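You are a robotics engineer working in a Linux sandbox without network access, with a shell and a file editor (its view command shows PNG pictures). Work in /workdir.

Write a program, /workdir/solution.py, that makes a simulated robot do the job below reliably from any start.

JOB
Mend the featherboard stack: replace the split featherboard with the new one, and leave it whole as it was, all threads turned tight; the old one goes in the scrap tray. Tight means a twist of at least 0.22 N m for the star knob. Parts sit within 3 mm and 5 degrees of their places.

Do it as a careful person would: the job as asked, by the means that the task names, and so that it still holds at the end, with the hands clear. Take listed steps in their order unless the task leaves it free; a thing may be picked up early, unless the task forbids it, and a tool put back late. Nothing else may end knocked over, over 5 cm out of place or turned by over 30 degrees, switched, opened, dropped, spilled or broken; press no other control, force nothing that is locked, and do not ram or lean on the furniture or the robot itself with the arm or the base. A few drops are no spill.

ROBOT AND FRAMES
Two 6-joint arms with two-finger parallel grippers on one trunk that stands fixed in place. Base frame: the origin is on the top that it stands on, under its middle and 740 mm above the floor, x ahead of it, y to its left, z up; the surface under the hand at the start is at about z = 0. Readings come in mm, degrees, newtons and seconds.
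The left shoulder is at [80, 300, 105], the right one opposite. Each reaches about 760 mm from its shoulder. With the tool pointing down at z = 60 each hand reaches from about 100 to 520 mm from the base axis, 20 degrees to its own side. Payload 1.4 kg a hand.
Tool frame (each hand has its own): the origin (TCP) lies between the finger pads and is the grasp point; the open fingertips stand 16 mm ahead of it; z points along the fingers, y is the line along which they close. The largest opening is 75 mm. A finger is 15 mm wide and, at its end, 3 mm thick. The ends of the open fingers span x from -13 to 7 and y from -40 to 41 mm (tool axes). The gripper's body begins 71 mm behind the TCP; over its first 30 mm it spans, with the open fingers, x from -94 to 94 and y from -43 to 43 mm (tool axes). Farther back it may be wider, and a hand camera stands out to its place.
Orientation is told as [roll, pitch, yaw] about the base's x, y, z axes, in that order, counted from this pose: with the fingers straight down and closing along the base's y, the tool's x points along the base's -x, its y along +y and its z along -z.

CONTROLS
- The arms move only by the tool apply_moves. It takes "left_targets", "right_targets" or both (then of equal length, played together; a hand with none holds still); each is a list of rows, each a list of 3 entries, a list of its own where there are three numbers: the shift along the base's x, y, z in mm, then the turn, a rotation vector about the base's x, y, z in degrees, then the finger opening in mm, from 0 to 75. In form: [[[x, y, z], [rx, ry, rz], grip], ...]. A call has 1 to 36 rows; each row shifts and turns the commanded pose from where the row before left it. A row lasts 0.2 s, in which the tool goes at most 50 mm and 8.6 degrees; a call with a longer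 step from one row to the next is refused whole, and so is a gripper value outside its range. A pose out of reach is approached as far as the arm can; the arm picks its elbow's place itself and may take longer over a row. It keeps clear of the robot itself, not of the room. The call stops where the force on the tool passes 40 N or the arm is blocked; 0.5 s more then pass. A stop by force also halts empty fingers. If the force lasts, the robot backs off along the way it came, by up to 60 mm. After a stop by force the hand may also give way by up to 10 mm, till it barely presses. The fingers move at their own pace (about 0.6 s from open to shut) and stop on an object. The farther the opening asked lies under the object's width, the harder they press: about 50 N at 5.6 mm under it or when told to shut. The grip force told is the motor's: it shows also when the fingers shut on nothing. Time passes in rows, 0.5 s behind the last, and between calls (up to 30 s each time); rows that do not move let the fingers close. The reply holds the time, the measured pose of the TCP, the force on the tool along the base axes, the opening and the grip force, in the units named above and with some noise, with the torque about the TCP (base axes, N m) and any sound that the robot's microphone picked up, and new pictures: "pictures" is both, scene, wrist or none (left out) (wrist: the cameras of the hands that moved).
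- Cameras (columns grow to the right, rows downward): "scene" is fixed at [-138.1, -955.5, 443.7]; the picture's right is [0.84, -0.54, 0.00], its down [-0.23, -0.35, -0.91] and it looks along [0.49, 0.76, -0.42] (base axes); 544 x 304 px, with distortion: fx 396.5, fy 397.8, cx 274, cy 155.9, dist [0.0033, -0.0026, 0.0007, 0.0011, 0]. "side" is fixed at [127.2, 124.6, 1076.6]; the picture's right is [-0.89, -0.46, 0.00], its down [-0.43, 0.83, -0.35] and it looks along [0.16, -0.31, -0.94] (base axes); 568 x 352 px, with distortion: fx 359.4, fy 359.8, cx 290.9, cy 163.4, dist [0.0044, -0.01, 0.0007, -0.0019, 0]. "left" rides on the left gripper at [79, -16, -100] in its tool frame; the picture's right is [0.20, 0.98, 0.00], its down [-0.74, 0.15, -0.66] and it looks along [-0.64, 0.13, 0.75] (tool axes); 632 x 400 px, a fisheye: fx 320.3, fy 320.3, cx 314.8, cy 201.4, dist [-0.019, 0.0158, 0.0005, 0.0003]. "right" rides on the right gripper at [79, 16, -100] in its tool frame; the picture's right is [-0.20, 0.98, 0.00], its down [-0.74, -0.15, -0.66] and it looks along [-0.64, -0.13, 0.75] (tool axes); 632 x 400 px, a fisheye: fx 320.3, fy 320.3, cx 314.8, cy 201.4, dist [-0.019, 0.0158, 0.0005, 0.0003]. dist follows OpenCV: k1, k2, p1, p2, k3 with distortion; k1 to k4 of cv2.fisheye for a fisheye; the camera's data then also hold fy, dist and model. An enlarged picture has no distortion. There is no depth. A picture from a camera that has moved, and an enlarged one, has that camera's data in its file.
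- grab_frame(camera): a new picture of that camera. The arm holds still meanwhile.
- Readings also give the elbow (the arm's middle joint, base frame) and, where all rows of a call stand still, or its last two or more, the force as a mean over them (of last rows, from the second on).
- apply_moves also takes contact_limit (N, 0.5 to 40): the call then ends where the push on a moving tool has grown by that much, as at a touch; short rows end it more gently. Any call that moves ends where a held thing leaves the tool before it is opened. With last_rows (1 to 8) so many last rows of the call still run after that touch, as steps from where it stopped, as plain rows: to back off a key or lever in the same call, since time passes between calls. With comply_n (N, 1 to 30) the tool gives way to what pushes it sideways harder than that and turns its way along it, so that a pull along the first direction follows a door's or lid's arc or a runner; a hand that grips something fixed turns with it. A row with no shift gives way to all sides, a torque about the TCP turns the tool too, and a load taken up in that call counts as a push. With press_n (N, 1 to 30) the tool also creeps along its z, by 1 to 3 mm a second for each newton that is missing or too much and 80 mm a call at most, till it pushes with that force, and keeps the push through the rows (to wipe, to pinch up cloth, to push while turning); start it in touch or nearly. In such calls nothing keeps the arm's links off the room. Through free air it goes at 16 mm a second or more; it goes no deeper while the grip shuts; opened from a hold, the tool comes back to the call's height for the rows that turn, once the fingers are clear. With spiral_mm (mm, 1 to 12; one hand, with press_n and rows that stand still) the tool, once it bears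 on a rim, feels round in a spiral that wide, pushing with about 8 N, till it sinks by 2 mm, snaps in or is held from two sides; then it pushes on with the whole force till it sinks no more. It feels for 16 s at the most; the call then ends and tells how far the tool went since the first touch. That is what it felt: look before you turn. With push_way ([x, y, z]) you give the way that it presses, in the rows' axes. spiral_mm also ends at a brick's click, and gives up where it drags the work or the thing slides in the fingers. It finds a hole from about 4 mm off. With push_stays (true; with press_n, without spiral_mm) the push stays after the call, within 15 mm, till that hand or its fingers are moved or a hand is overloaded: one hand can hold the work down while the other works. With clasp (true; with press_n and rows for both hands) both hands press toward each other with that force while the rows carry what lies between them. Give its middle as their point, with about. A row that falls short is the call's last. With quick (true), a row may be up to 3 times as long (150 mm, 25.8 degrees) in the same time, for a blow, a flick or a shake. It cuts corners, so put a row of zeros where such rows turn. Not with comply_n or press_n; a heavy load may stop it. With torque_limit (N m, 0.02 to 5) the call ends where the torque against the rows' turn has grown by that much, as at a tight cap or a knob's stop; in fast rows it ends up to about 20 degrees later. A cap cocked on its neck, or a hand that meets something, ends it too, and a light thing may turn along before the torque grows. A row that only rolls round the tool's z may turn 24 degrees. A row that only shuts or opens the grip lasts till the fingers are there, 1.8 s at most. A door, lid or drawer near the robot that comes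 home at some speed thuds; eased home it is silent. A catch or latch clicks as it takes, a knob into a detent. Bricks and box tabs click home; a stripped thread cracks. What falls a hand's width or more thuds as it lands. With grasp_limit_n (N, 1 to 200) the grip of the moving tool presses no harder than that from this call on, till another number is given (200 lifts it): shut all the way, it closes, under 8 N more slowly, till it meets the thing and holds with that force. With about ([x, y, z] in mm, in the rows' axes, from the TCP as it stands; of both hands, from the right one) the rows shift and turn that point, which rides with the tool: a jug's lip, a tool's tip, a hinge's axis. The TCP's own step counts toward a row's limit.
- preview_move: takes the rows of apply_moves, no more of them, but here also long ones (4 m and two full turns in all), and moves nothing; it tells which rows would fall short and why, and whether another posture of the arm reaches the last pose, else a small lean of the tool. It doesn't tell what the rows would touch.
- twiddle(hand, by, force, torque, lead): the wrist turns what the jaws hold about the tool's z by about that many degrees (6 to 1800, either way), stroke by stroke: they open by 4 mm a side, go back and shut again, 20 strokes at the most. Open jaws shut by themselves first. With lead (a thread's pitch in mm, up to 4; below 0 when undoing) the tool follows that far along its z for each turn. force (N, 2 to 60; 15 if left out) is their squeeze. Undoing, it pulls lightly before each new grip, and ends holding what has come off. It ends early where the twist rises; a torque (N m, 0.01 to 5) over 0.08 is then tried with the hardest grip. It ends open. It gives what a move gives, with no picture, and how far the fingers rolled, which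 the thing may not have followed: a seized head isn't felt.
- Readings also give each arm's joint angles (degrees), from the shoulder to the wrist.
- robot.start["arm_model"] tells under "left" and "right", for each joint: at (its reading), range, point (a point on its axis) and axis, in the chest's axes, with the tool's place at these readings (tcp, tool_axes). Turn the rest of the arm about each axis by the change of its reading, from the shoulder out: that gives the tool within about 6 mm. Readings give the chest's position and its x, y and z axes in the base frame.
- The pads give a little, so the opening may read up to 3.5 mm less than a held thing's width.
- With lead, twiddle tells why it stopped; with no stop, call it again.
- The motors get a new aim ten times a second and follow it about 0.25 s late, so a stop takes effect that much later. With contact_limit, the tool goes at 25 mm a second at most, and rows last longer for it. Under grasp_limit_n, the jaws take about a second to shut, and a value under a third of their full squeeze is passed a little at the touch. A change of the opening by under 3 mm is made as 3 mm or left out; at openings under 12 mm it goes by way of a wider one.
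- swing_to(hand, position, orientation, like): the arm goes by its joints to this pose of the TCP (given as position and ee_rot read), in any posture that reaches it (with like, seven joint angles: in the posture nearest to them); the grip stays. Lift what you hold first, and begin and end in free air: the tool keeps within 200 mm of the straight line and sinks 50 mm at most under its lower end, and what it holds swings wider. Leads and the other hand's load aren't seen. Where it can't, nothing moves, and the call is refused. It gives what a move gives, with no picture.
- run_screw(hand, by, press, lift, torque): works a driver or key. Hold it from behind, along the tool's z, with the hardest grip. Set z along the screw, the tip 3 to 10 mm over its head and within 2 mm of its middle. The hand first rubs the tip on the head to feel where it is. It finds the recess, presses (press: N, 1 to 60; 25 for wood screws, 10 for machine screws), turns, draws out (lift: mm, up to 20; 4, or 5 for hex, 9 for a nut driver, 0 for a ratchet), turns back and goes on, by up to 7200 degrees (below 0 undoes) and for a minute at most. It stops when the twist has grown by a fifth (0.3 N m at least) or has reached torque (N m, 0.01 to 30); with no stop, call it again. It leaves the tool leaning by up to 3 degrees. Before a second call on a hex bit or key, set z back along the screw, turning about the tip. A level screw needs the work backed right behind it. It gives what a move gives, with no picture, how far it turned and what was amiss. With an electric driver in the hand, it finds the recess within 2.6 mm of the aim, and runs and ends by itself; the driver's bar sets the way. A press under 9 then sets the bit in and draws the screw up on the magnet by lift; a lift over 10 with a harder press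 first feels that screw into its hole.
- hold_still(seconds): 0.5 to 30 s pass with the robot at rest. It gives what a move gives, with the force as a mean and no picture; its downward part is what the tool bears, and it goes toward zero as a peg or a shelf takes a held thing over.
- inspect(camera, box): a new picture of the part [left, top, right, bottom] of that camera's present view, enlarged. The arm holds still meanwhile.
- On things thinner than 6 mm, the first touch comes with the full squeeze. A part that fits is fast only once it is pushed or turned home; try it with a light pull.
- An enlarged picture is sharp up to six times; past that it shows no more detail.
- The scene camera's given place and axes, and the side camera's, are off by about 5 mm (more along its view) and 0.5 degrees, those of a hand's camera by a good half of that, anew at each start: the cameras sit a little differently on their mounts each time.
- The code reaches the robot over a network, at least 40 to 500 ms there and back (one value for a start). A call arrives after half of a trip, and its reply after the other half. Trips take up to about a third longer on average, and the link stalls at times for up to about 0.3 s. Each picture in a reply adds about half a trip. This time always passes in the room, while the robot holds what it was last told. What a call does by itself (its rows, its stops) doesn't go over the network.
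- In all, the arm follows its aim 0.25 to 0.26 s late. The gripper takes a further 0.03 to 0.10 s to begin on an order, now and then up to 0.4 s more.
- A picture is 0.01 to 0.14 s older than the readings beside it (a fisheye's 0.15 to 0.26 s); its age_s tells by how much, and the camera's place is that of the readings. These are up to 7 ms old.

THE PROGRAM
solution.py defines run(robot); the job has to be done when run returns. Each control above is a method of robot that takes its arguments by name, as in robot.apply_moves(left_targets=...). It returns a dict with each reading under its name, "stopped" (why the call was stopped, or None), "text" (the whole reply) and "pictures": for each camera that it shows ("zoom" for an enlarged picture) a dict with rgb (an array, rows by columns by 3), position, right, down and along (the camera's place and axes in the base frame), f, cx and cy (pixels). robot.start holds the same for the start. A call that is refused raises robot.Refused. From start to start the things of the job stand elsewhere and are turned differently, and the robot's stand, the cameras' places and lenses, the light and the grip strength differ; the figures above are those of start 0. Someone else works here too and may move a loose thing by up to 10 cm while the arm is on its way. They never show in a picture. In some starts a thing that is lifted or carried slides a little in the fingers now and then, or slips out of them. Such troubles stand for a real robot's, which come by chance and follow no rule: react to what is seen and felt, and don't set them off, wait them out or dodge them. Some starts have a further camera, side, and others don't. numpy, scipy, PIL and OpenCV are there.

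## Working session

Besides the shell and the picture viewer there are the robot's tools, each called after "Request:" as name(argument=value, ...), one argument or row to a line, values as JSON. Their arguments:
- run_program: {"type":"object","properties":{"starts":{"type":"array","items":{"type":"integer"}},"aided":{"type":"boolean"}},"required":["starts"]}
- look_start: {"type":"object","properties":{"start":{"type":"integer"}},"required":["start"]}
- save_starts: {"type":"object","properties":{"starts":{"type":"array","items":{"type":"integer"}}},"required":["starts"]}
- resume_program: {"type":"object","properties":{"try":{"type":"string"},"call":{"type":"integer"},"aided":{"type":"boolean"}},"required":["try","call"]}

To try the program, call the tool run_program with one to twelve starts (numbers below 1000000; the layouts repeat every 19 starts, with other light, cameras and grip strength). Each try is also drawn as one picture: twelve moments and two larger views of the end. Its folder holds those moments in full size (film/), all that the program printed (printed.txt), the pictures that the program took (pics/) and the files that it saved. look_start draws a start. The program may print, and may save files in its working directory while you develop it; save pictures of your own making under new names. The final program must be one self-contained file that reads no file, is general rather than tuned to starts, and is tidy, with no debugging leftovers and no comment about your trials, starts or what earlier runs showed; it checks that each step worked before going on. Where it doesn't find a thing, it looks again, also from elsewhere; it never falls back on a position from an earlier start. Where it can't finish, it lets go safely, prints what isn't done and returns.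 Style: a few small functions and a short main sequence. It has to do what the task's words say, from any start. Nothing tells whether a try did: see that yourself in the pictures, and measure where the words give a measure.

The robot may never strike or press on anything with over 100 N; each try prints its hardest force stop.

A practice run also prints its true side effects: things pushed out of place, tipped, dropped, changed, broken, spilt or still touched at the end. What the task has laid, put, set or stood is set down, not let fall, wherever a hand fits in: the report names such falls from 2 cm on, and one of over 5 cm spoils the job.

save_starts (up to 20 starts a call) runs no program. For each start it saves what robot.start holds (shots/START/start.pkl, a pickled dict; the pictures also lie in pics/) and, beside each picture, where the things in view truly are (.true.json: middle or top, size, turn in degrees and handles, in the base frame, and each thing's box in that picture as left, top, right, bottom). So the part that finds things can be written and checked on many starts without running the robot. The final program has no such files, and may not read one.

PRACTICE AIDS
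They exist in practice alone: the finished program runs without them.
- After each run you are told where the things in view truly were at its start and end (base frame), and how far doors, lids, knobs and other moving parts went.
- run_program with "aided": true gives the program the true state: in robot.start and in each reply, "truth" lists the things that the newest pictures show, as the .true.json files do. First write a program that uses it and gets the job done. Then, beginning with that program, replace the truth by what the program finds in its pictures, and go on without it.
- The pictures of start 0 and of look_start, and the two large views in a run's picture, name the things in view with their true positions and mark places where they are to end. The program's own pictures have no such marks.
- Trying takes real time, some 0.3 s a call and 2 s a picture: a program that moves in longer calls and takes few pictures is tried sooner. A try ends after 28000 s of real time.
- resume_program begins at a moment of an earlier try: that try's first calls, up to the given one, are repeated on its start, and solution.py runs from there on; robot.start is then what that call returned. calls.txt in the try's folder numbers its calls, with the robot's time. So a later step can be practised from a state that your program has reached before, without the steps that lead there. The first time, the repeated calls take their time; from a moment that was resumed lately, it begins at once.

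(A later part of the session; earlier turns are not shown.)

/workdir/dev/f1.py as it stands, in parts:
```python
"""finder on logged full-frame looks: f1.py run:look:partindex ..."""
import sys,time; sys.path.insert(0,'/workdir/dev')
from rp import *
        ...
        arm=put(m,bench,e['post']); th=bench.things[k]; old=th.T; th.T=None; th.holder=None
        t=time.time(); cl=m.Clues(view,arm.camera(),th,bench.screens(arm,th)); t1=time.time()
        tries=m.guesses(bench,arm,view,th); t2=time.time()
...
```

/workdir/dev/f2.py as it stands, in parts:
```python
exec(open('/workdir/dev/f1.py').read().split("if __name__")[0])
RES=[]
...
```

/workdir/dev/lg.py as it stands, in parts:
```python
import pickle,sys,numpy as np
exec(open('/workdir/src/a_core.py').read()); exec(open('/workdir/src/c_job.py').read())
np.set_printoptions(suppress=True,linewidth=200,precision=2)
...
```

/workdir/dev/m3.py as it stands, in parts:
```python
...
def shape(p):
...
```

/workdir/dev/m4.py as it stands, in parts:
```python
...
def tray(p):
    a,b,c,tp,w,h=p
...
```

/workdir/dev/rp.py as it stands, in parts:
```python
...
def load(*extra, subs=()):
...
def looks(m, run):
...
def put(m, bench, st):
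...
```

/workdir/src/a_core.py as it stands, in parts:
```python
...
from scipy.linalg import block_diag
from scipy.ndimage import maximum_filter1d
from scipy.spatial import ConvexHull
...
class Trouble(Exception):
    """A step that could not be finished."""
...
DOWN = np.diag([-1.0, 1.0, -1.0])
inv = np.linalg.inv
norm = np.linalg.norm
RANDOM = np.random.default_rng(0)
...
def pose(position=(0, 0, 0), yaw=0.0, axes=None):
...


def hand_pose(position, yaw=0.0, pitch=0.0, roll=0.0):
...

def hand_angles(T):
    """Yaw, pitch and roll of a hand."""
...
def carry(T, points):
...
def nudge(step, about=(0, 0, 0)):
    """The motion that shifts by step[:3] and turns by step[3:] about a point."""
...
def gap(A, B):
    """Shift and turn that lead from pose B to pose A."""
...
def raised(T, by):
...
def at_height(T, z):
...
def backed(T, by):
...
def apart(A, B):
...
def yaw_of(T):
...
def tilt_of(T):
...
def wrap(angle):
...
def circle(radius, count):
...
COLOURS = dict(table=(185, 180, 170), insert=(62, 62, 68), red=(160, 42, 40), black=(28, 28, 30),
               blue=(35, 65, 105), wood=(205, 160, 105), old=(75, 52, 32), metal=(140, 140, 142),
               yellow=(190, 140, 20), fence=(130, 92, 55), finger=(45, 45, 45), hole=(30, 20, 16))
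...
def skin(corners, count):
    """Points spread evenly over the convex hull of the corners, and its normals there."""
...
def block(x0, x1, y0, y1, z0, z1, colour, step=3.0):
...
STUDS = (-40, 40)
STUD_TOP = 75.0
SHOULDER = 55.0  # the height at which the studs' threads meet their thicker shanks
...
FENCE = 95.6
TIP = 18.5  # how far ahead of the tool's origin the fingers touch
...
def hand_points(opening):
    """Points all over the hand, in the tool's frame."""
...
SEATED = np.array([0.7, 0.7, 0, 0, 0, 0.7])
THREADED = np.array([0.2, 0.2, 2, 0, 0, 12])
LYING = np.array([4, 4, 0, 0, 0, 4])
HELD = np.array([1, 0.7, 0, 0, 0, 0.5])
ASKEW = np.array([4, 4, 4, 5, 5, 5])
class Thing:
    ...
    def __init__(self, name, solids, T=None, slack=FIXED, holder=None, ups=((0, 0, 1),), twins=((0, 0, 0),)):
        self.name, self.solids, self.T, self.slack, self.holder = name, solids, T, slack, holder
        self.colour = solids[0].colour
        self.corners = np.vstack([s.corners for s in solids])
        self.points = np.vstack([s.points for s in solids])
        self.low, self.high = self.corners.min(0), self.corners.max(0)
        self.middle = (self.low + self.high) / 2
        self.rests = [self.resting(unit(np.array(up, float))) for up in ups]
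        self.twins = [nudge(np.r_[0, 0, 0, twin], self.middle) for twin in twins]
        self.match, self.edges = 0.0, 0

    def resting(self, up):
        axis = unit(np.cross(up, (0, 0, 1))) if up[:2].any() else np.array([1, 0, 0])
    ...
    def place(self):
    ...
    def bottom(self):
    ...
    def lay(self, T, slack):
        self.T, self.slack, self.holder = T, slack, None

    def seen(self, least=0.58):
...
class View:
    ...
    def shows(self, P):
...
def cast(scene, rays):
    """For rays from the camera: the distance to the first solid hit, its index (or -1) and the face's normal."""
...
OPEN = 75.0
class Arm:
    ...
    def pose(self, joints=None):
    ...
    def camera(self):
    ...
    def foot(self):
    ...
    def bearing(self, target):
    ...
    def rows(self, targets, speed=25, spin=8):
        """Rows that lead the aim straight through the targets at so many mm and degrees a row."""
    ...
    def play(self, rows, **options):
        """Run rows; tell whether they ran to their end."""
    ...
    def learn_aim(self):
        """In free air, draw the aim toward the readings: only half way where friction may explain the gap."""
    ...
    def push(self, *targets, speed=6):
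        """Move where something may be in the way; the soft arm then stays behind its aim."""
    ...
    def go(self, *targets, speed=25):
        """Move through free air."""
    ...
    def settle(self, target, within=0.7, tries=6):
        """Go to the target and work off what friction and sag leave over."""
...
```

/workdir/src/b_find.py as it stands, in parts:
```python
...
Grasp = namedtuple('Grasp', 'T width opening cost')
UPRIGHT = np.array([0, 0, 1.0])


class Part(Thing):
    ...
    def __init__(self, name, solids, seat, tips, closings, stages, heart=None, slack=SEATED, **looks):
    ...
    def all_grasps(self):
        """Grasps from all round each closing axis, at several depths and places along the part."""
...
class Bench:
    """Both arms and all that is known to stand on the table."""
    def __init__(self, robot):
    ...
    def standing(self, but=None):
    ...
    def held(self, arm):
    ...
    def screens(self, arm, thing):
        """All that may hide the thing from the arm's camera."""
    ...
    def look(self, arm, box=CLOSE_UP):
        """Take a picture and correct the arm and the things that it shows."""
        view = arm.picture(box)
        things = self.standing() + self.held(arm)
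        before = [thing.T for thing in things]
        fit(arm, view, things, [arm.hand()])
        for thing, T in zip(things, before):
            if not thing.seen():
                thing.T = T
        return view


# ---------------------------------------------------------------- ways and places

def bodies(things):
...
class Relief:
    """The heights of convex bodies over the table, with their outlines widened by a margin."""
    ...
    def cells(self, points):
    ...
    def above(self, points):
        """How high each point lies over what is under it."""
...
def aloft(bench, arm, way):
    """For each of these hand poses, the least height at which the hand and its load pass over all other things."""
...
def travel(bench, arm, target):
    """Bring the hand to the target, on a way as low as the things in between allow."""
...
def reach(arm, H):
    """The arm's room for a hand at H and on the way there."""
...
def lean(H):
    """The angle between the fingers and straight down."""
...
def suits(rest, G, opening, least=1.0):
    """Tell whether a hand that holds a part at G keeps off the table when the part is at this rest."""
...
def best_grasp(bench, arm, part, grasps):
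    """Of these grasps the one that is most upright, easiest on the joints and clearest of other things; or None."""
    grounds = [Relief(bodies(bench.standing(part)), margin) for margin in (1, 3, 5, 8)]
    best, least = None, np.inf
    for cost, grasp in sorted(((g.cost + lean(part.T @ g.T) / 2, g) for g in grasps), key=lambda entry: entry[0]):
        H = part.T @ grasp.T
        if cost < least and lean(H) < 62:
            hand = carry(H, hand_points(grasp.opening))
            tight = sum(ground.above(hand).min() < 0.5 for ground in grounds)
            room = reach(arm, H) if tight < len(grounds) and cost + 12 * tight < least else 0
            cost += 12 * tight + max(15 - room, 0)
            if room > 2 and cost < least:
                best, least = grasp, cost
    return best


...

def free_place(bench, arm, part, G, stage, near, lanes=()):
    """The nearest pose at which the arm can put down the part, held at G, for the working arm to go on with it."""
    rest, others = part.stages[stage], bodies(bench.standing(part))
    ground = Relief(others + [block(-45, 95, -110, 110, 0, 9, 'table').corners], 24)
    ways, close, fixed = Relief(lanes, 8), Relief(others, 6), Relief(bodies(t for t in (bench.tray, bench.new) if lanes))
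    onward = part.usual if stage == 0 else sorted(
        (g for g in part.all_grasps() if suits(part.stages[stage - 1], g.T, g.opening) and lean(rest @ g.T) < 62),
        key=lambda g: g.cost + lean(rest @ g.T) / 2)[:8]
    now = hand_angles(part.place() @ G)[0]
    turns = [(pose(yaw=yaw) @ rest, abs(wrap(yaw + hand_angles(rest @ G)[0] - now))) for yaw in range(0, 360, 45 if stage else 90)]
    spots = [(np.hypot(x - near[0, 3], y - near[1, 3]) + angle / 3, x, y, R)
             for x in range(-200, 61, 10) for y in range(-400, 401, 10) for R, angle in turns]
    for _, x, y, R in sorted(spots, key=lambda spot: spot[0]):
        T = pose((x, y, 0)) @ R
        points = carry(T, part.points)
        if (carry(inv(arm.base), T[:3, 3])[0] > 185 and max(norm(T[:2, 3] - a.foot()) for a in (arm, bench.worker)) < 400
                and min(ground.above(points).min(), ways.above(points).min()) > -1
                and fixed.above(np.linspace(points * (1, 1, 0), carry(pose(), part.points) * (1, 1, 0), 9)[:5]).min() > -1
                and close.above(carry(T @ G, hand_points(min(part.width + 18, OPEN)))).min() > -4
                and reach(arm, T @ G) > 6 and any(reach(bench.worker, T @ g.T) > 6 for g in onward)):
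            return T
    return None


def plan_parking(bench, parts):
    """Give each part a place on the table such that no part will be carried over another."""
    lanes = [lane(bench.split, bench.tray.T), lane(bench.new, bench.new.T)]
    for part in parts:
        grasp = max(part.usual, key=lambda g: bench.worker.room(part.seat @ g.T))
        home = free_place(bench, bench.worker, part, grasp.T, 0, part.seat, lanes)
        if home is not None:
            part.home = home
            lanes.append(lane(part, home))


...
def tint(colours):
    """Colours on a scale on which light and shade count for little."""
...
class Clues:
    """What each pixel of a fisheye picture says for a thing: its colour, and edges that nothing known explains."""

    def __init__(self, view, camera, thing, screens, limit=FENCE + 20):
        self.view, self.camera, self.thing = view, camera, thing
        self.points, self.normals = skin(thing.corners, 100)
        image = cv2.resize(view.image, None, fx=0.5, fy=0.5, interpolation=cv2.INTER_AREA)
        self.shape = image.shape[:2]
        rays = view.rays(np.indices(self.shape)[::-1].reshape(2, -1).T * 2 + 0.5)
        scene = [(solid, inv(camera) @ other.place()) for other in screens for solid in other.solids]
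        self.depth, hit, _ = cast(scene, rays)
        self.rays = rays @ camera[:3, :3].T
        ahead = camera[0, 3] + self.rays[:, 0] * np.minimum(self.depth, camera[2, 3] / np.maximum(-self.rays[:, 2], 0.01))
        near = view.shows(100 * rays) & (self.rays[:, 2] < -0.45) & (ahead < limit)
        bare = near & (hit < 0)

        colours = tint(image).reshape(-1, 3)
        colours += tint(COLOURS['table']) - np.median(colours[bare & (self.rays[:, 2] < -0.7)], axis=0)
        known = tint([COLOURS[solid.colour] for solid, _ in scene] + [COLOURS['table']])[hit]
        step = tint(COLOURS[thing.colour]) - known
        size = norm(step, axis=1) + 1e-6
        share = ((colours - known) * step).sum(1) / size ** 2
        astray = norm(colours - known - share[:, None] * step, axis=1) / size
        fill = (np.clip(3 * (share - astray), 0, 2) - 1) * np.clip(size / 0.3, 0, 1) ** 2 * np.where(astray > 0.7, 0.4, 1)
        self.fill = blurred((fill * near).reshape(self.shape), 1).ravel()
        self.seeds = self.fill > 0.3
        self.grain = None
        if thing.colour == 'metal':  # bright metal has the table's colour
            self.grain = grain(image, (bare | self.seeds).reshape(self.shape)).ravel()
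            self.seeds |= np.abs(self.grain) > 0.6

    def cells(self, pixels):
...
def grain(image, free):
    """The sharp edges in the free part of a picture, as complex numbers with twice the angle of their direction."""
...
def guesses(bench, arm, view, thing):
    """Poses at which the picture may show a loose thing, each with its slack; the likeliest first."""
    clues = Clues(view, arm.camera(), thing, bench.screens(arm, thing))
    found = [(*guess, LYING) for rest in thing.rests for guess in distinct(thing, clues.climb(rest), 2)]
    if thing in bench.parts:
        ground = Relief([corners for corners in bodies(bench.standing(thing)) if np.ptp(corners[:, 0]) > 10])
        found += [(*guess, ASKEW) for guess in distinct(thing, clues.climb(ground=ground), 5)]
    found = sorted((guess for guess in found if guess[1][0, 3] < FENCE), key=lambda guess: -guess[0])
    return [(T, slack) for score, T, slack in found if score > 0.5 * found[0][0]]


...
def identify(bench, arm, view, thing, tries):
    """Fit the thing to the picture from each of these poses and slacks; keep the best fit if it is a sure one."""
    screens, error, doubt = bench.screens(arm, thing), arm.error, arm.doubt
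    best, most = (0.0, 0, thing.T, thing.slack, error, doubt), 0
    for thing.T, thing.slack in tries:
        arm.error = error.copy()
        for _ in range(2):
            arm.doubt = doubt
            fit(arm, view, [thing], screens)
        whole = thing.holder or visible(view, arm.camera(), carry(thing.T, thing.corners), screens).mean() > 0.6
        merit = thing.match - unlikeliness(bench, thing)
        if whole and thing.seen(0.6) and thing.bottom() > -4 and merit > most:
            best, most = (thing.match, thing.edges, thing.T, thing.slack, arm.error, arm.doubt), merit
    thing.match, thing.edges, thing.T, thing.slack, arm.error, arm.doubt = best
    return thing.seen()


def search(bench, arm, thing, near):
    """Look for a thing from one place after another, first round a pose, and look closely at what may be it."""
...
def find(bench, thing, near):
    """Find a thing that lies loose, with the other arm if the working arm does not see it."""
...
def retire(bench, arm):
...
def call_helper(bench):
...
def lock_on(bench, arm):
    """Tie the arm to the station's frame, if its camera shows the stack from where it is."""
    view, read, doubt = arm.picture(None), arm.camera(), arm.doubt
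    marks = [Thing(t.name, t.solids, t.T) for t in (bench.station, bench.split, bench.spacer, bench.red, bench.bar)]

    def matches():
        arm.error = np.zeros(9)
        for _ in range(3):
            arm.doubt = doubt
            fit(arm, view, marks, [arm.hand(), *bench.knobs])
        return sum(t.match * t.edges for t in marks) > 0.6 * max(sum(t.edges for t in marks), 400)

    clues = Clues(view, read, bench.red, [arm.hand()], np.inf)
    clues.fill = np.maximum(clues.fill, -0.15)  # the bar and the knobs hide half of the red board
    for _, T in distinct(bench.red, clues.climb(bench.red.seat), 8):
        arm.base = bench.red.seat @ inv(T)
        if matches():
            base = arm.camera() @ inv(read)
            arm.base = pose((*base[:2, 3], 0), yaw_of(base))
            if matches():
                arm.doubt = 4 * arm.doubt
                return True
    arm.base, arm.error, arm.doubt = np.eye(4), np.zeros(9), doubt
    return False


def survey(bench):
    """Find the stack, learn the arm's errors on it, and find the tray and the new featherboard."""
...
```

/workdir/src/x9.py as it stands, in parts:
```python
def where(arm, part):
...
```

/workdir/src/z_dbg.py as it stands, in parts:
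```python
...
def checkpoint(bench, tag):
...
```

View /workdir/v/a.png

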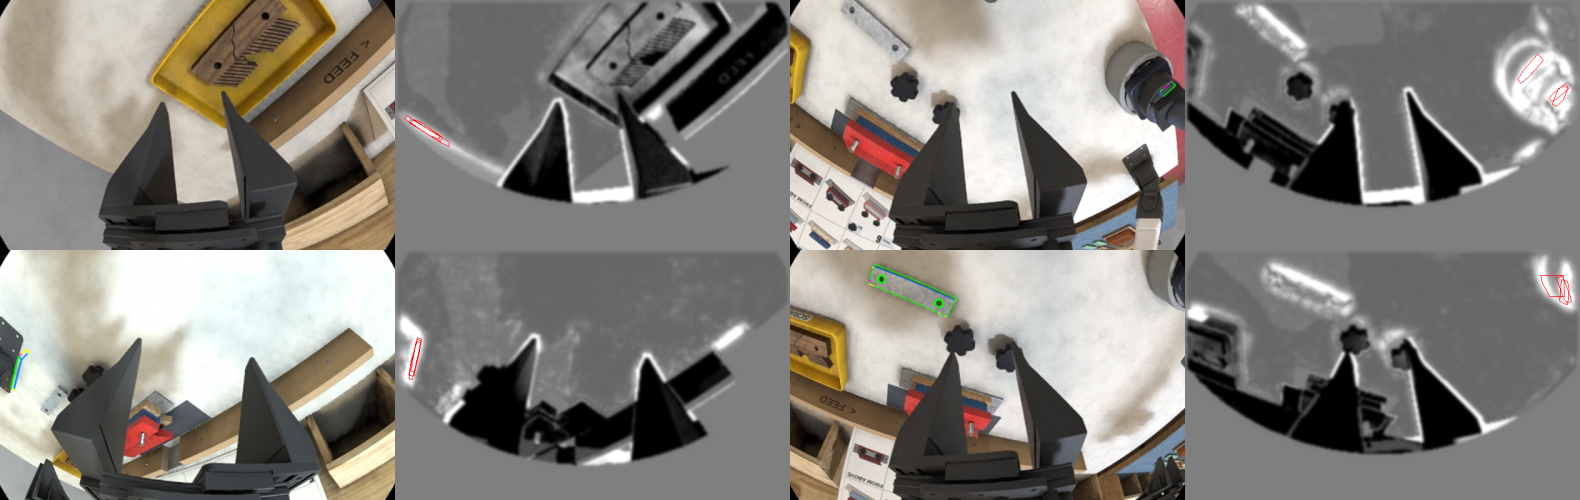

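```bash
cd /workdir; python3 - <<'E'
s=open('src/b_find.py').read()
old=s[s.index("    def __init__(self, view, camera, thing, screens, limit=FENCE + 20):"):s.index("        colours = tint(image).reshape(-1, 3)")]
new='''    def __init__(self, view, arm, thing, screens, limit=FENCE + 20):
        self.view, self.camera, self.thing = view, arm.camera(), thing
        self.points, self.normals = skin(thing.corners, 100)
        image = cv2.resize(view.image, None, fx=0.5, fy=0.5, interpolation=cv2.INTER_AREA)
        self.shape = image.shape[:2]
        rays = view.rays(np.indices(self.shape)[::-1].reshape(2, -1).T * 2 + 0.5)
        scene = [(solid, inv(self.camera) @ other.place()) for other in screens for solid in other.solids]
        self.depth, hit, _ = cast(scene, rays)
        self.rays = rays @ self.camera[:3, :3].T
        spots = carry(self.camera, rays * np.minimum(self.depth, self.camera[2, 3] / np.maximum(-self.rays[:, 2], 0.01))[:, None])
        hand = np.array([solid.colour == 'finger' for solid, _ in scene] + [False])[hit].reshape(self.shape)
        near = (view.shows(100 * rays) & (self.rays[:, 2] < -0.5) & ~maximum_filter(hand, 5).ravel()
                & (spots[:, 0] < limit) & (carry(inv(arm.base), spots)[:, 0] > FEET))
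        bare = near & (hit < 0)

'''
s=s.replace(old,new)
s=s.replace("Clues(view, arm.camera(), thing, bench.screens(arm, thing))","Clues(view, arm, thing, bench.screens(arm, thing))")
s=s.replace("Clues(view, read, bench.red,","Clues(view, arm, bench.red,")
s=s.replace("""if whole and thing.seen(0.6) and thing.bottom() > -4 and merit > most:""","""if whole and thing.edges >= 30 and thing.match > 0.6 and thing.bottom() > -4 and merit > most:""")
s=s.replace("UPRIGHT = np.array([0, 0, 1.0])\n","UPRIGHT = np.array([0, 0, 1.0])\nFEET = 118  # how far ahead the robot's feet and its mast take up the table\n")
open('src/b_find.py','w').write(s)
s=open('src/a_core.py').read()
s=s.replace("from scipy.ndimage import maximum_filter1d","from scipy.ndimage import maximum_filter, maximum_filter1d")
open('src/a_core.py','w').write(s)
s=open('dev/f1.py').read().replace("m.Clues(view,arm.camera(),","m.Clues(view,arm,")
open('dev/f1.py','w').write(s)
E
python3 dev/f1.py 021_start25:100:6 021_start25:101:6 021_start25:102:6 021_start25:103:6 021_start25:96:6 021_start25:97:6 2>/dev/null; grep -h "identify" runs/021*/dbg.txt | grep -v "None" | cut -c1-160 | awk '$0 ~ /\) \(/' | grep -v "star knob 3 True" | head -60
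```

```text
021_start25 96 clamp bar 8 True 0.93/189 [-148.2  -98.9   -0.     0.     0.   173.9]  was None 0.1 1.2 0.4
021_start25 97 clamp bar 9 True 0.93/133 [-148.1  -98.7   -0.     0.    -0.   173.8]  was None 0.0 1.1 0.5
021_start25 100 clamp bar 7 True 0.76/59 [  34.9 -270.8   12.   179.8  -90.     0. ]  was None 0.1 1.1 0.4
021_start25 101 clamp bar 8 True 0.90/177 [-147.7  -98.7   -0.     0.     0.   173.6]  was None 0.1 1.1 0.5
021_start25 102 clamp bar 5 False 0.00/0   was None 0.1 1.2 0.3
021_start25 103 clamp bar 9 True 0.94/188 [-148.1  -98.8    0.     0.    -0.   173.9]  was None 0.1 1.2 0.5
  identify clamp bar 3 True 0.89/127 (-1.6 1.3 84.3 -0.5 1.3 0.0) (0.1 0.2 -1.1 0.8 -0.6 -0.2)
  identify clamp bar 3 True 0.91/127 (-3.4 3.0 82.8 -0.3 1.2 0.4) (-0.0 0.2 -0.9 0.7 -0.8 -0.2)
  identify spacer 3 True 0.85/136 (-1.9 2.1 84.0 3.0 -0.7 0.8) (0.9 0.3 0.2 -0.8 3.0 -0.3)
```

View /workdir/v/a.png

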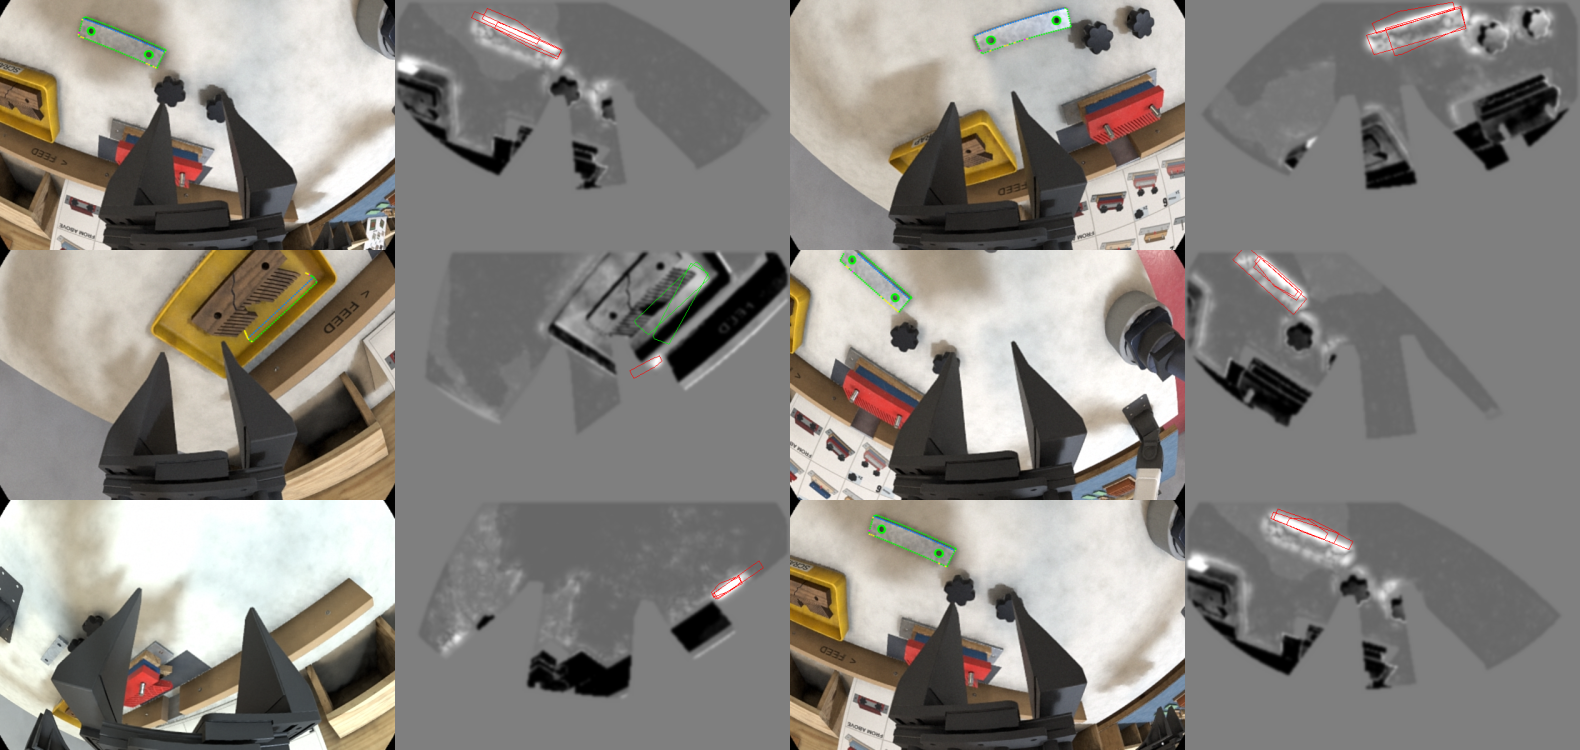

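```bash
cd /workdir; cat > /tmp/a.py <<'E'
import sys; sys.path.insert(0,'/workdir/dev')
from rp import *
m=load()
for bench,e,view in looks(m,'021_start25'):
    if e['n']==100:
        arm=put(m,bench,e['post']); th=bench.bar; th.T=None
        cl=m.Clues(view,arm,th,bench.screens(arm,th))
        for px in [(470,110),(300,120),(400,60),(420,150),(100,100),(200,60)]:
            k=cl.cells(np.array([px],float))[0]
            print(px,view.image[px[1],px[0]],cl.fill[k],abs(cl.grain[k]),cl.depth[k], m.tint(view.image[px[1],px[0]]))
        print(m.tint(m.COLOURS['yellow']),m.tint(m.COLOURS['metal']),m.tint(m.COLOURS['table']))
        cv2.imwrite('v/a.png',view.image[...,::-1])
E
python3 /tmp/a.py
```

```text
(470, 110) [140. 104.  19.] -0.5517855025965013 0.0 247.21457363060756 [1.92868    1.6643782  0.41161537]
(300, 120) [179. 142.  56.] 0.2128752250779897 0.0 257.8994520811007 [1.8642752  1.652663   0.85909724]
(400, 60) [106.  83.  64.] 0.0956303629325427 0.0 230.51354031111492 [1.5874093 1.3765862 1.1610663]
(420, 150) [118.  84.   9.] -0.9790052430888667 0.001724121 251.97541007384802 [1.9355271  1.6402981  0.22323203]
(100, 100) [200. 191. 179.] -0.18898928165435794 0.009803027 inf [1.6451511 1.6023893 1.5423713]
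(200, 60) [216. 212. 200.] -0.18898928165435794 0.0036812508 inf [1.6535497 1.6360822 1.58177  ]
[2.0745938  1.7950089  0.30693197] [1.5100362 1.5100362 1.522857 ] [1.6135936 1.5882759 1.5356321][ WARN:0@0.786] global loadsave.cpp:1063 imwrite_ Unsupported depth image for selected encoder is fallbacked to CV_8U.
```

```bash
cd /workdir; python3 - <<'E'
s=open('src/b_find.py').read()
s=s.replace("""        share = ((colours - known) * step).sum(1) / size ** 2
        astray = norm(colours - known - share[:, None] * step, axis=1) / size
        fill = (np.clip(3 * (share - astray), 0, 2) - 1) * np.clip(size / 0.3, 0, 1) ** 2 * np.where(astray > 0.7, 0.4, 1)
""","""        share = ((colours - known) * step).sum(1) / size ** 2
        astray = norm(colours - known - share[:, None] * step, axis=1) / size
        sheen = 0.25 * (thing.colour == 'metal') * (hit >= 0)  # gloss makes any surface look a little like metal
        fill = np.clip(3 * (share - astray - sheen) - 1, -1, 1) * np.clip(size / 0.3, 0, 1) ** 2 * np.where(astray > 0.7, 0.4, 1)
""")
s=s.replace("""            if not thing.seen():
                thing.T = T
        return view
""","""            if not thing.seen():
                thing.T = T
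            if thing.edges >= 30:
                thing.missed = thing.match < 0.42
        return view
""")
old=s[s.index("def free_place("):s.index("def plan_parking(")]
new='''def free_place(bench, arm, part, G, stage, near, lanes=()):
    """The nearest pose at which the arm can put down the part, held at G, for the working arm to go on with it."""
    rest, others = part.stages[stage], bodies(bench.standing(part))
    ground = Relief(others + [block(-25, FENCE, -90, 90, 0, 9, 'table').corners], 26)
    ways, close = Relief(lanes, 8), Relief(others, 6)
    onward = part.usual if stage == 0 else sorted(
        (g for g in part.all_grasps() if suits(part.stages[stage - 1], g.T, g.opening) and lean(rest @ g.T) < 62),
        key=lambda g: g.cost + lean(rest @ g.T) / 2)[:8]
    now = hand_angles(part.place() @ G)[0]
    turns = [(pose(yaw=yaw) @ rest, abs(wrap(yaw + hand_angles(rest @ G)[0] - now))) for yaw in range(0, 360, 30)]
    spots = [(np.hypot(x - near[0, 3], y - near[1, 3]) + angle / 3, x, y, R)
             for x in range(-200, 61, 10) for y in range(-400, 401, 10) for R, angle in turns]
    for _, x, y, R in sorted(spots, key=lambda spot: spot[0]):
        T = pose((x, y, 0)) @ R
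        points = carry(T, part.points)
        if (carry(inv(arm.base), T[:3, 3])[0] > 185 and max(norm(T[:2, 3] - a.foot()) for a in (arm, bench.worker)) < 400
                and min(ground.above(points).min(), ways.above(points).min()) > -1
                and close.above(carry(T @ G, hand_points(min(part.width + 18, OPEN)))).min() > -4
                and reach(arm, T @ G) > 6 and any(reach(bench.worker, T @ g.T) > 6 for g in onward)):
            return T
    return None


'''
s=s.replace(old,new)
s=s.replace("""            hand = carry(H, hand_points(grasp.opening))
""","""            hand = np.vstack([carry(backed(H, by), hand_points(grasp.opening)) for by in (0, 20, 42)])
""")
open('src/b_find.py','w').write(s)
s=open('src/a_core.py').read()
s=s.replace("""        self.match, self.edges = 0.0, 0

    def resting""","""        self.match, self.edges, self.missed = 0.0, 0, False

    def resting""")
s=s.replace("self.T, self.slack, self.holder = T, slack, None\n","self.T, self.slack, self.holder, self.missed = T, slack, None, False\n")
open('src/a_core.py','w').write(s)
E
cat > src/c_job.py <<'E'


# ---------------------------------------------------------------- handling

SLIDING = np.array([1, 1, 2, 1.5, 1, 0.7])  # the slack of a part anywhere on the studs


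def expect(bench, arm, thing):
    bench.look(arm)
    if not thing.seen():
        raise Trouble(f'the {thing.name} is not where it should be')


def holds(arm):
    return arm.grip == 0 and arm.width > 3


def expect_grip(arm, part):
    if not -7 < arm.width - part.width < 4:
        raise Trouble(f'the jaws missed the {part.name}')


def hold(arm, part, grasps):
    """Note the part as held in the nearest of these grasps; the jaws have centred it and squared it up."""
    T, spins = inv(arm.pose()) @ part.T, isinstance(part, Knob)
    ideal = min((inv(grasp.T) for grasp in grasps), key=lambda ideal: norm(gap(T, ideal)[3:]))
    part.T = nudge(gap(T, ideal) * (1, 0, 1, 0, 1, spins), ideal[:3, 3]) @ ideal
    part.slack, part.holder = HELD + (0, 0, 0, 0, 0, 4 * spins), arm


def watch(bench, arm, part):
    """Look with a part in the hand, and find it anew between the fingers if it has slid."""
    if not holds(arm):
        raise Trouble(f'the {part.name} slipped out')
    before, slack = part.T, part.slack
    view = bench.look(arm)
    if not part.seen() or norm(gap(part.T, before)[:3]) > 1.5:
        turns = [(0, 0, 0), (0, 8, 0), (0, -8, 0)] + [(0, 0, 20), (0, 0, -20)] * isinstance(part, Knob)
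        identify(bench, arm, view, part, [(nudge(np.r_[0, 0, 0, a], carry(before, part.heart)) @ before, ASKEW) for a in turns])
        part.slack = slack


def let_go(arm, part, T, slack):
    """Ease off, open the jaws and draw back from the part."""
    here = arm.pose()
    part.lay(T, slack)
    arm.play(arm.rows([here], 6) + arm.rest() + arm.rest(part.width + 16))
    arm.go(backed(here, 35), speed=12)


def lift(bench, arm, part):
    """Raise the gripped part straight up till it is clear of all round it."""
    start = arm.pose()
    top = at_height(start, max(start[2, 3], *aloft(bench, arm, [start])))
    arm.play(arm.rows([top], 8) + arm.rest())
    if top[2, 3] - arm.pose()[2, 3] > 14 and holds(arm):
        let_go(arm, part, part.place(), ASKEW)
        raise Trouble(f'the {part.name} is caught on something')
    watch(bench, arm, part)


def pick(bench, arm, part, grasp):
    """Close in on the part step by step, looking each time; then take it and lift it."""
    part.width = grasp.width
    arm.rest(grasp.opening)
    travel(bench, arm, backed(part.T @ grasp.T, 42))
    for distance in (24, 8):
        expect(bench, arm, part)
        arm.settle(backed(part.T @ grasp.T, distance), 1.0, 4)
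    expect(bench, arm, part)
    arm.play(arm.rows([part.T @ grasp.T], 4) + arm.rest() + arm.rest(0))
    expect_grip(arm, part)
    hold(arm, part, [grasp])
    lift(bench, arm, part)


def set_down(bench, arm, part, T):
    """Lower the held part toward a pose till it bears, let go of it and see how it lies."""
    watch(bench, arm, part)
    arm.go(raised(T, 16) @ inv(part.T), speed=10)
    arm.play(arm.rows([raised(T, -5) @ inv(part.T)], 4) + arm.rest())
    if not holds(arm):
        raise Trouble(f'the {part.name} slipped out')
    let_go(arm, part, pose(gap(part.place(), T)[:3] * (1, 1, 0)) @ T, LYING)
    bench.look(arm)
    if not part.seen(0.7):
        locate(bench, part, part.T)


def park(bench, arm, part, near=None):
    """Put the held part down on a free spot, as nearly upright as the grasp allows."""
    for stage, rest in enumerate(part.stages):
        if suits(rest, inv(part.T), min(part.width + 16, OPEN), -3):
            T = free_place(bench, arm, part, inv(part.T), stage, part.home if near is None else near)
            if T is not None:
                travel(bench, arm, raised(T, 25) @ inv(part.T))
                return set_down(bench, arm, part, T)
    raise Trouble(f'there is no room on the table for the {part.name}')


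def scrap(bench, arm, part):
    """Lay the held part in the middle of the tray."""
    def middle():
        ways = [bench.tray.T @ pose((0, 0, 3), yaw) @ pose((-part.middle[0], 0, 0)) for yaw in (0, 180)]
        return max(ways, key=lambda T: min(reach(arm, T @ inv(part.T)), 12) - abs(wrap(yaw_of(T) - yaw_of(part.place()))) / 90)

    travel(bench, arm, raised(middle(), 40) @ inv(part.T))
    bench.look(arm, None)
    if not bench.tray.seen():
        find(bench, bench.tray, bench.tray.T)
    travel(bench, arm, raised(middle(), 38) @ inv(part.T))
    set_down(bench, arm, part, middle())


def slip_over(bench, arm, part, goal):
    """Bring the held part's holes over the tips of the studs, trying round about where it bears on them."""
    travel(bench, arm, at_height(goal, STUD_TOP + 10) @ inv(part.T))
    watch(bench, arm, part)
    for k, offset in enumerate(np.r_[circle(0, 2), circle(1.5, 6), circle(0, 1), circle(3, 10)]):
        over = pose(offset) @ at_height(goal, STUD_TOP)
        arm.go(raised(over, 5) @ inv(part.T), speed=8)
        if k % 2 == 0:
            watch(bench, arm, part)
        arm.settle(raised(over, 3) @ inv(part.T), 0.7, 4)
        arm.push(raised(over, -8) @ inv(part.T), speed=3)
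        if not holds(arm):
            raise Trouble(f'the {part.name} slipped out')
        if part.place()[2, 3] < STUD_TOP - 3.5:
            return
    raise Trouble(f'the {part.name} does not go over the studs')


def on_studs(bench, arm, view, part, heights):
    """Tell whether the picture shows the part on the studs at about one of these heights; note if it is on its seat."""
    yaws, slack = ((0, 20, -20), THREADED) if isinstance(part, Knob) else ((0,), SLIDING)
    if not identify(bench, arm, view, part, [(at_height(part.seat, z) @ pose(yaw=a), slack) for z in heights for a in yaws]):
        return False
    if slack is SLIDING:
        holes = carry(inv(part.seat) @ part.T, [(0, y, 0) for y in STUDS]) - [(0, y, 0) for y in STUDS]
        part.lay(*((part.seat, SEATED) if np.abs(holes).max() < 2.4 else (part.T, LYING)))
    return True


def stack(bench, arm, part):
    """Lead the held part down the studs, stir it past their shoulders and press it on its seat."""
    slip_over(bench, arm, part, part.seat)
    shoulders = at_height(part.seat, SHOULDER - 6) @ inv(part.T)
    stirred = [pose(offset) @ shoulders for offset in circle(5, 8)]
    arm.push(shoulders, *stirred, stirred[0], shoulders)
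    for press in (5, 12):
        arm.push(raised(part.seat, -press) @ inv(part.T))
        if part.place()[2, 3] < part.seat[2, 3] + 2:
            break
    let_go(arm, part, part.seat, SEATED)
    if not on_studs(bench, arm, bench.look(arm), part, [part.seat[2, 3]]):
        raise Trouble(f'the {part.name} is not on its seat')


# ---------------------------------------------------------------- the knobs

PITCH = 1.25
TIGHT = 0.55  # N m as read, which leaves a margin for the wrist's own friction


def turn_rows(arm, knob, yaw, rise=0.0, spin=8):
    """Rows that turn the jaws about the knob's stud to a yaw, counted from the arm's bearing."""
    level = knob.T[2, 3] + knob.usual[0].T[2, 3] + rise
    return arm.rows([hand_pose((*knob.seat[:2, 3], level), arm.bearing(knob.seat) + yaw)], 25, spin) + arm.rest()


def grip_knob(arm, knob, yaw):
    arm.play(turn_rows(arm, knob, yaw, spin=16), quick=True)
    arm.learn_aim()
    arm.play(turn_rows(arm, knob, yaw) + arm.rest(0))
    expect_grip(arm, knob)


def hover_over(bench, arm, knob, yaw):
    knob.width = knob.usual[0].width
    arm.rest(knob.width + 18)
    travel(bench, arm, hand_pose(knob.T[:3, 3] + (0, 0, 55), arm.bearing(knob.seat) + yaw))
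    bench.look(arm)


def comes_off(arm, knob, yaw):
    """Pull lightly at the gripped knob; if it rises, note it as held."""
    level = arm.pose()[2, 3]
    arm.play(turn_rows(arm, knob, yaw, 11))
    if arm.pose()[2, 3] < level + 5.5:
        return False
    knob.T = raised(knob.T, arm.pose()[2, 3] - level)
    hold(arm, knob, knob.usual)
    return True


def unscrew(bench, arm, knob):
    """Undo a knob by half turns till a light pull lifts it."""
    hover_over(bench, arm, knob, -90)
    for _ in range(30):
        grip_knob(arm, knob, -90)
        knob.T = at_height(knob.T, min(knob.T[2, 3] + PITCH / 2, STUD_TOP - 6))
        arm.play(turn_rows(arm, knob, 90, spin=16), quick=True)
        if comes_off(arm, knob, 90):
            return lift(bench, arm, knob)
        arm.play(turn_rows(arm, knob, 90) + arm.rest(knob.width + 18))
    raise Trouble('a star knob does not come off')


def tighten(arm, knob):
    """Turn the gripped knob on in small steps, as far as the wrist can; tell whether it has come tight."""
    yaw = wrap(hand_angles(arm.pose())[0] - arm.bearing(knob.seat))
    while arm.twist < TIGHT and yaw > -86:
        yaw -= 4
        arm.play(turn_rows(arm, knob, yaw))
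    return arm.twist >= TIGHT


def run_down(bench, arm, knob):
    """Turn the gripped knob on by half turns till it is tight, and see how far down it is."""
    for stroke in range(30):
        arm.play(turn_rows(arm, knob, 90, -4))
        arm.play(turn_rows(arm, knob, -90, -4), torque_limit=0.2)
        if tighten(arm, knob):
            break
        if stroke == 2 and comes_off(arm, knob, -90):
            raise Trouble('a star knob has not taken its thread')
        knob.T = at_height(knob.T, np.clip(knob.T[2, 3] - PITCH / 2, knob.seat[2, 3], STUD_TOP - 7))
        arm.play(turn_rows(arm, knob, -90) + arm.rest(knob.width + 18))
        grip_knob(arm, knob, 90)
    else:
        raise Trouble('a star knob does not come tight')
    let_go(arm, knob, knob.T, THREADED)
    if not on_studs(bench, arm, bench.look(arm), knob, [knob.seat[2, 3]]) or knob.T[2, 3] > knob.seat[2, 3] + 4:
        raise Trouble('a star knob is not down on its seat')
    knob.slack = SEATED


def screw_on(bench, arm, knob):
    """Set the held knob on its stud and run it down."""
    goal = knob.seat @ pose(yaw=arm.bearing(knob.seat) + 90 - hand_angles(inv(knob.T))[0])
    slip_over(bench, arm, knob, goal)
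    knob.lay(at_height(goal, arm.pose()[2, 3] - knob.usual[0].T[2, 3]), THREADED)
    run_down(bench, arm, knob)


def retighten(bench, arm, knob):
    hover_over(bench, arm, knob, 90)
    grip_knob(arm, knob, 90)
    run_down(bench, arm, knob)


# ---------------------------------------------------------------- parts that lie badly

def regrasp(bench, arm, part):
    """Take the part in any way that there is, and put it down more upright or more in the open."""
    for stage, rest in enumerate(part.stages):
        grasp = best_grasp(bench, arm, part, [g for g in part.all_grasps() if suits(rest, g.T, g.opening)])
        if grasp and free_place(bench, arm, part, grasp.T, stage, part.T) is not None:
            near = part.T
            pick(bench, arm, part, grasp)
            park(bench, arm, part, near)
            return True
    return False


def drag(bench, arm, part):
    """Press the shut fingertips on the part and draw it into the open; this topples one that stands on edge."""
    top = pose(carry(part.T, part.heart) + 200 * UPRIGHT, axes=DOWN)
    top = top @ pose(cast([(solid, inv(top) @ part.T) for solid in part.solids], UPRIGHT[None])[0] * UPRIGHT)
    hands = [backed(hand_pose(top[:3, 3], yaw, pitch), TIP + 2) for yaw in range(0, 360, 30) for pitch in (0, 25, -25)]
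    touch = best_grasp(bench, arm, part, [Grasp(inv(part.T) @ H, 0, 0, 0) for H in hands])
    if touch is None:
        raise Trouble(f'the {part.name} is out of reach')

    def worth(step):
        points = carry(part.T, part.points)
        blocked = sum((ground.above(points + share * step) < -1).mean() for ground in grounds for share in (0.3, 1))
        off_reach = abs(norm((top[:3, 3] + step)[:2] - arm.foot()) - 270)
        return abs(step @ part.T[:3, 2]) / 40 - 2 * blocked - off_reach / 150 + RANDOM.normal(0, 0.1)

    grounds = [Relief(bodies(bench.standing(part)), margin) for margin in (0, 15)]
    arm.rest(0)
    travel(bench, arm, raised(part.T @ touch.T, 25))
    expect(bench, arm, part)
    H = raised(part.T @ touch.T, -8)
    step = pose(max(circle(35, 12), key=worth))
    arm.play(arm.rows([H, step @ H, step @ raised(H, 40)], 5) + arm.rest(30))
    locate(bench, part, step @ part.T)


def hand_over(bench, part):
    """Have the other arm bring the part nearer."""
    helper, near = bench.helper, part.T
    call_helper(bench)
    if not search(bench, helper, part, near):
        raise Trouble(f'the {helper.side} arm does not see the {part.name}')
    if not regrasp(bench, helper, part):
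        drag(bench, helper, part)
    retire(bench, helper)
    find(bench, part, part.T)


def take(bench, part):
    """Get the part into the working hand in a usual grasp: off its thread, or from however it lies."""
    arm = bench.worker
    if part.slack is THREADED:
        return unscrew(bench, arm, part)
    for _ in range(5):
        grasp = tilt_of(part.T) < 15 and best_grasp(bench, arm, part, part.usual)
        if grasp:
            return pick(bench, arm, part, grasp)
        if norm(part.T[:2, 3] - arm.foot()) > 400 and carry(inv(arm.base), part.T[:3, 3])[1] > -60:
            hand_over(bench, part)
        elif not regrasp(bench, arm, part):
            drag(bench, arm, part)
    raise Trouble(f'the {part.name} cannot be taken up')


def locate(bench, part, near):
    """Find a part that may have gone astray, and then any other that was seen to be off its place."""
    arm = bench.worker
    part.lay(None, LYING)
    if bench.helper.base[:3, 3].any():
        retire(bench, bench.helper)
    if apart(near, part.seat) < 40:
        travel(bench, arm, hand_pose((*part.seat[:2, 3], 125), arm.bearing(part.seat) + 70))
        on_studs(bench, arm, bench.look(arm), part, np.linspace(part.seat[2, 3], STUD_TOP, 5))
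    if part.T is None:
        find(bench, part, near)
    for thing in bench.standing(part):
        if thing.missed and (thing.slack is LYING or thing.slack is ASKEW):
            find(bench, thing, thing.T)


def back_off(arm):
    """Open the jaws a little and draw the hand out of whatever it has got into."""
    here = arm.pose()
    arm.play(arm.rows([here]) + arm.rest(max(arm.width + 10, 30)))
    if here[2, 3] < 120:
        arm.play(arm.rows([backed(here, 25)], 8) + arm.rest())
        arm.go(at_height(arm.pose(), max(arm.pose()[2, 3], 110)), speed=12)


def recover(bench, part, near):
    """After a mishap, put down what is still held, or else get the hands clear and find out where the part is."""
    arm = part.holder
    if arm and holds(arm):
        lift(bench, arm, part)
        return park(bench, arm, part)
    part.lay(None, LYING)
    for arm in bench.arms():
        back_off(arm)
    locate(bench, part, near)


# ---------------------------------------------------------------- the job

def aside(bench, part):
    clear = Relief(bodies(bench.standing(part)), 16).above(carry(part.T, part.points)).min() > -1
    return part.slack is LYING and part.bottom() < 4 and clear


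def scrapped(bench, part):
    return (np.abs(carry(inv(bench.tray.T) @ part.T, part.corners)) < (58, 97, 24)).all()


def seated(bench, part):
    return part.slack is SEATED


def move(bench, part, deliver, done):
    """Take a part and deliver it, starting over from where it is after each mishap."""
    near, lost = part.home, part.T is None
    for _ in range(12):
        try:
            if lost:
                recover(bench, part, near)
            if not done(bench, part):
                near = part.T
                take(bench, part)
                deliver(bench, bench.worker, part)
            if done(bench, part):
                return
            lost = False
        except Trouble as trouble:
            print(f'Trying again: {trouble}.')
            near, lost = near if part.T is None else part.place(), True
    raise Trouble(f'the {part.name} could not be put in its place')


def take_apart(bench, parts):
    """Undo the knobs and lay them and these parts on the table, from the top down."""
    for knob in bench.knobs:
        knob.slack = THREADED
    for part in bench.knobs + parts[::-1]:
        move(bench, part, park, aside)
        checkpoint(bench, part.name)


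def build_up(bench, parts):
    """Stack these parts and tighten both knobs; tell whether the stack is as low as it was."""
    for part in parts:
        move(bench, part, stack, seated)
        checkpoint(bench, part.name)
    for knob in bench.knobs:
        move(bench, knob, screw_on, seated)
        checkpoint(bench, 'knob')
    retighten(bench, bench.worker, bench.knobs[0])
    return all(knob.T[2, 3] < knob.seat[2, 3] + 1.3 for knob in bench.knobs)


def mend(bench):
    upper = [bench.spacer, bench.red, bench.bar]
    survey(bench)
    plan_parking(bench, upper + bench.knobs[::-1])
    checkpoint(bench, 'survey')
    take_apart(bench, upper)
    move(bench, bench.split, scrap, scrapped)
    checkpoint(bench, 'apart')
    if not build_up(bench, [bench.new] + upper):
        take_apart(bench, upper)
        if not build_up(bench, upper):
            raise Trouble('the knobs are tight, but stand higher than before')


def clear_hands(bench):
    """Set down whatever is still held, right where it is, and move the hands away."""
    for arm in bench.arms():
        for part in bench.held(arm):
            drop = Relief(bodies(bench.standing())).above(carry(part.place(), part.points)).min()
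            arm.play(arm.rows([raised(arm.pose(), -drop - 3)], 4) + arm.rest())
            part.lay(part.place(), ASKEW)
        with suppress(Trouble):
            back_off(arm)
            retire(bench, arm)


def run(robot):
    bench = Bench(robot)
    try:
        mend(bench)
        print('The stack is mended and the split featherboard is in the scrap tray.')
    except Trouble as trouble:
        print(f'Not done: {trouble}.')
        for part in bench.parts:
            if part.T is None or not (scrapped if part is bench.split and bench.tray.T is not None else seated)(bench, part):
                print(f'The {part.name} is not in its place.')
    clear_hands(bench)
E
```

```text
(no output)
```

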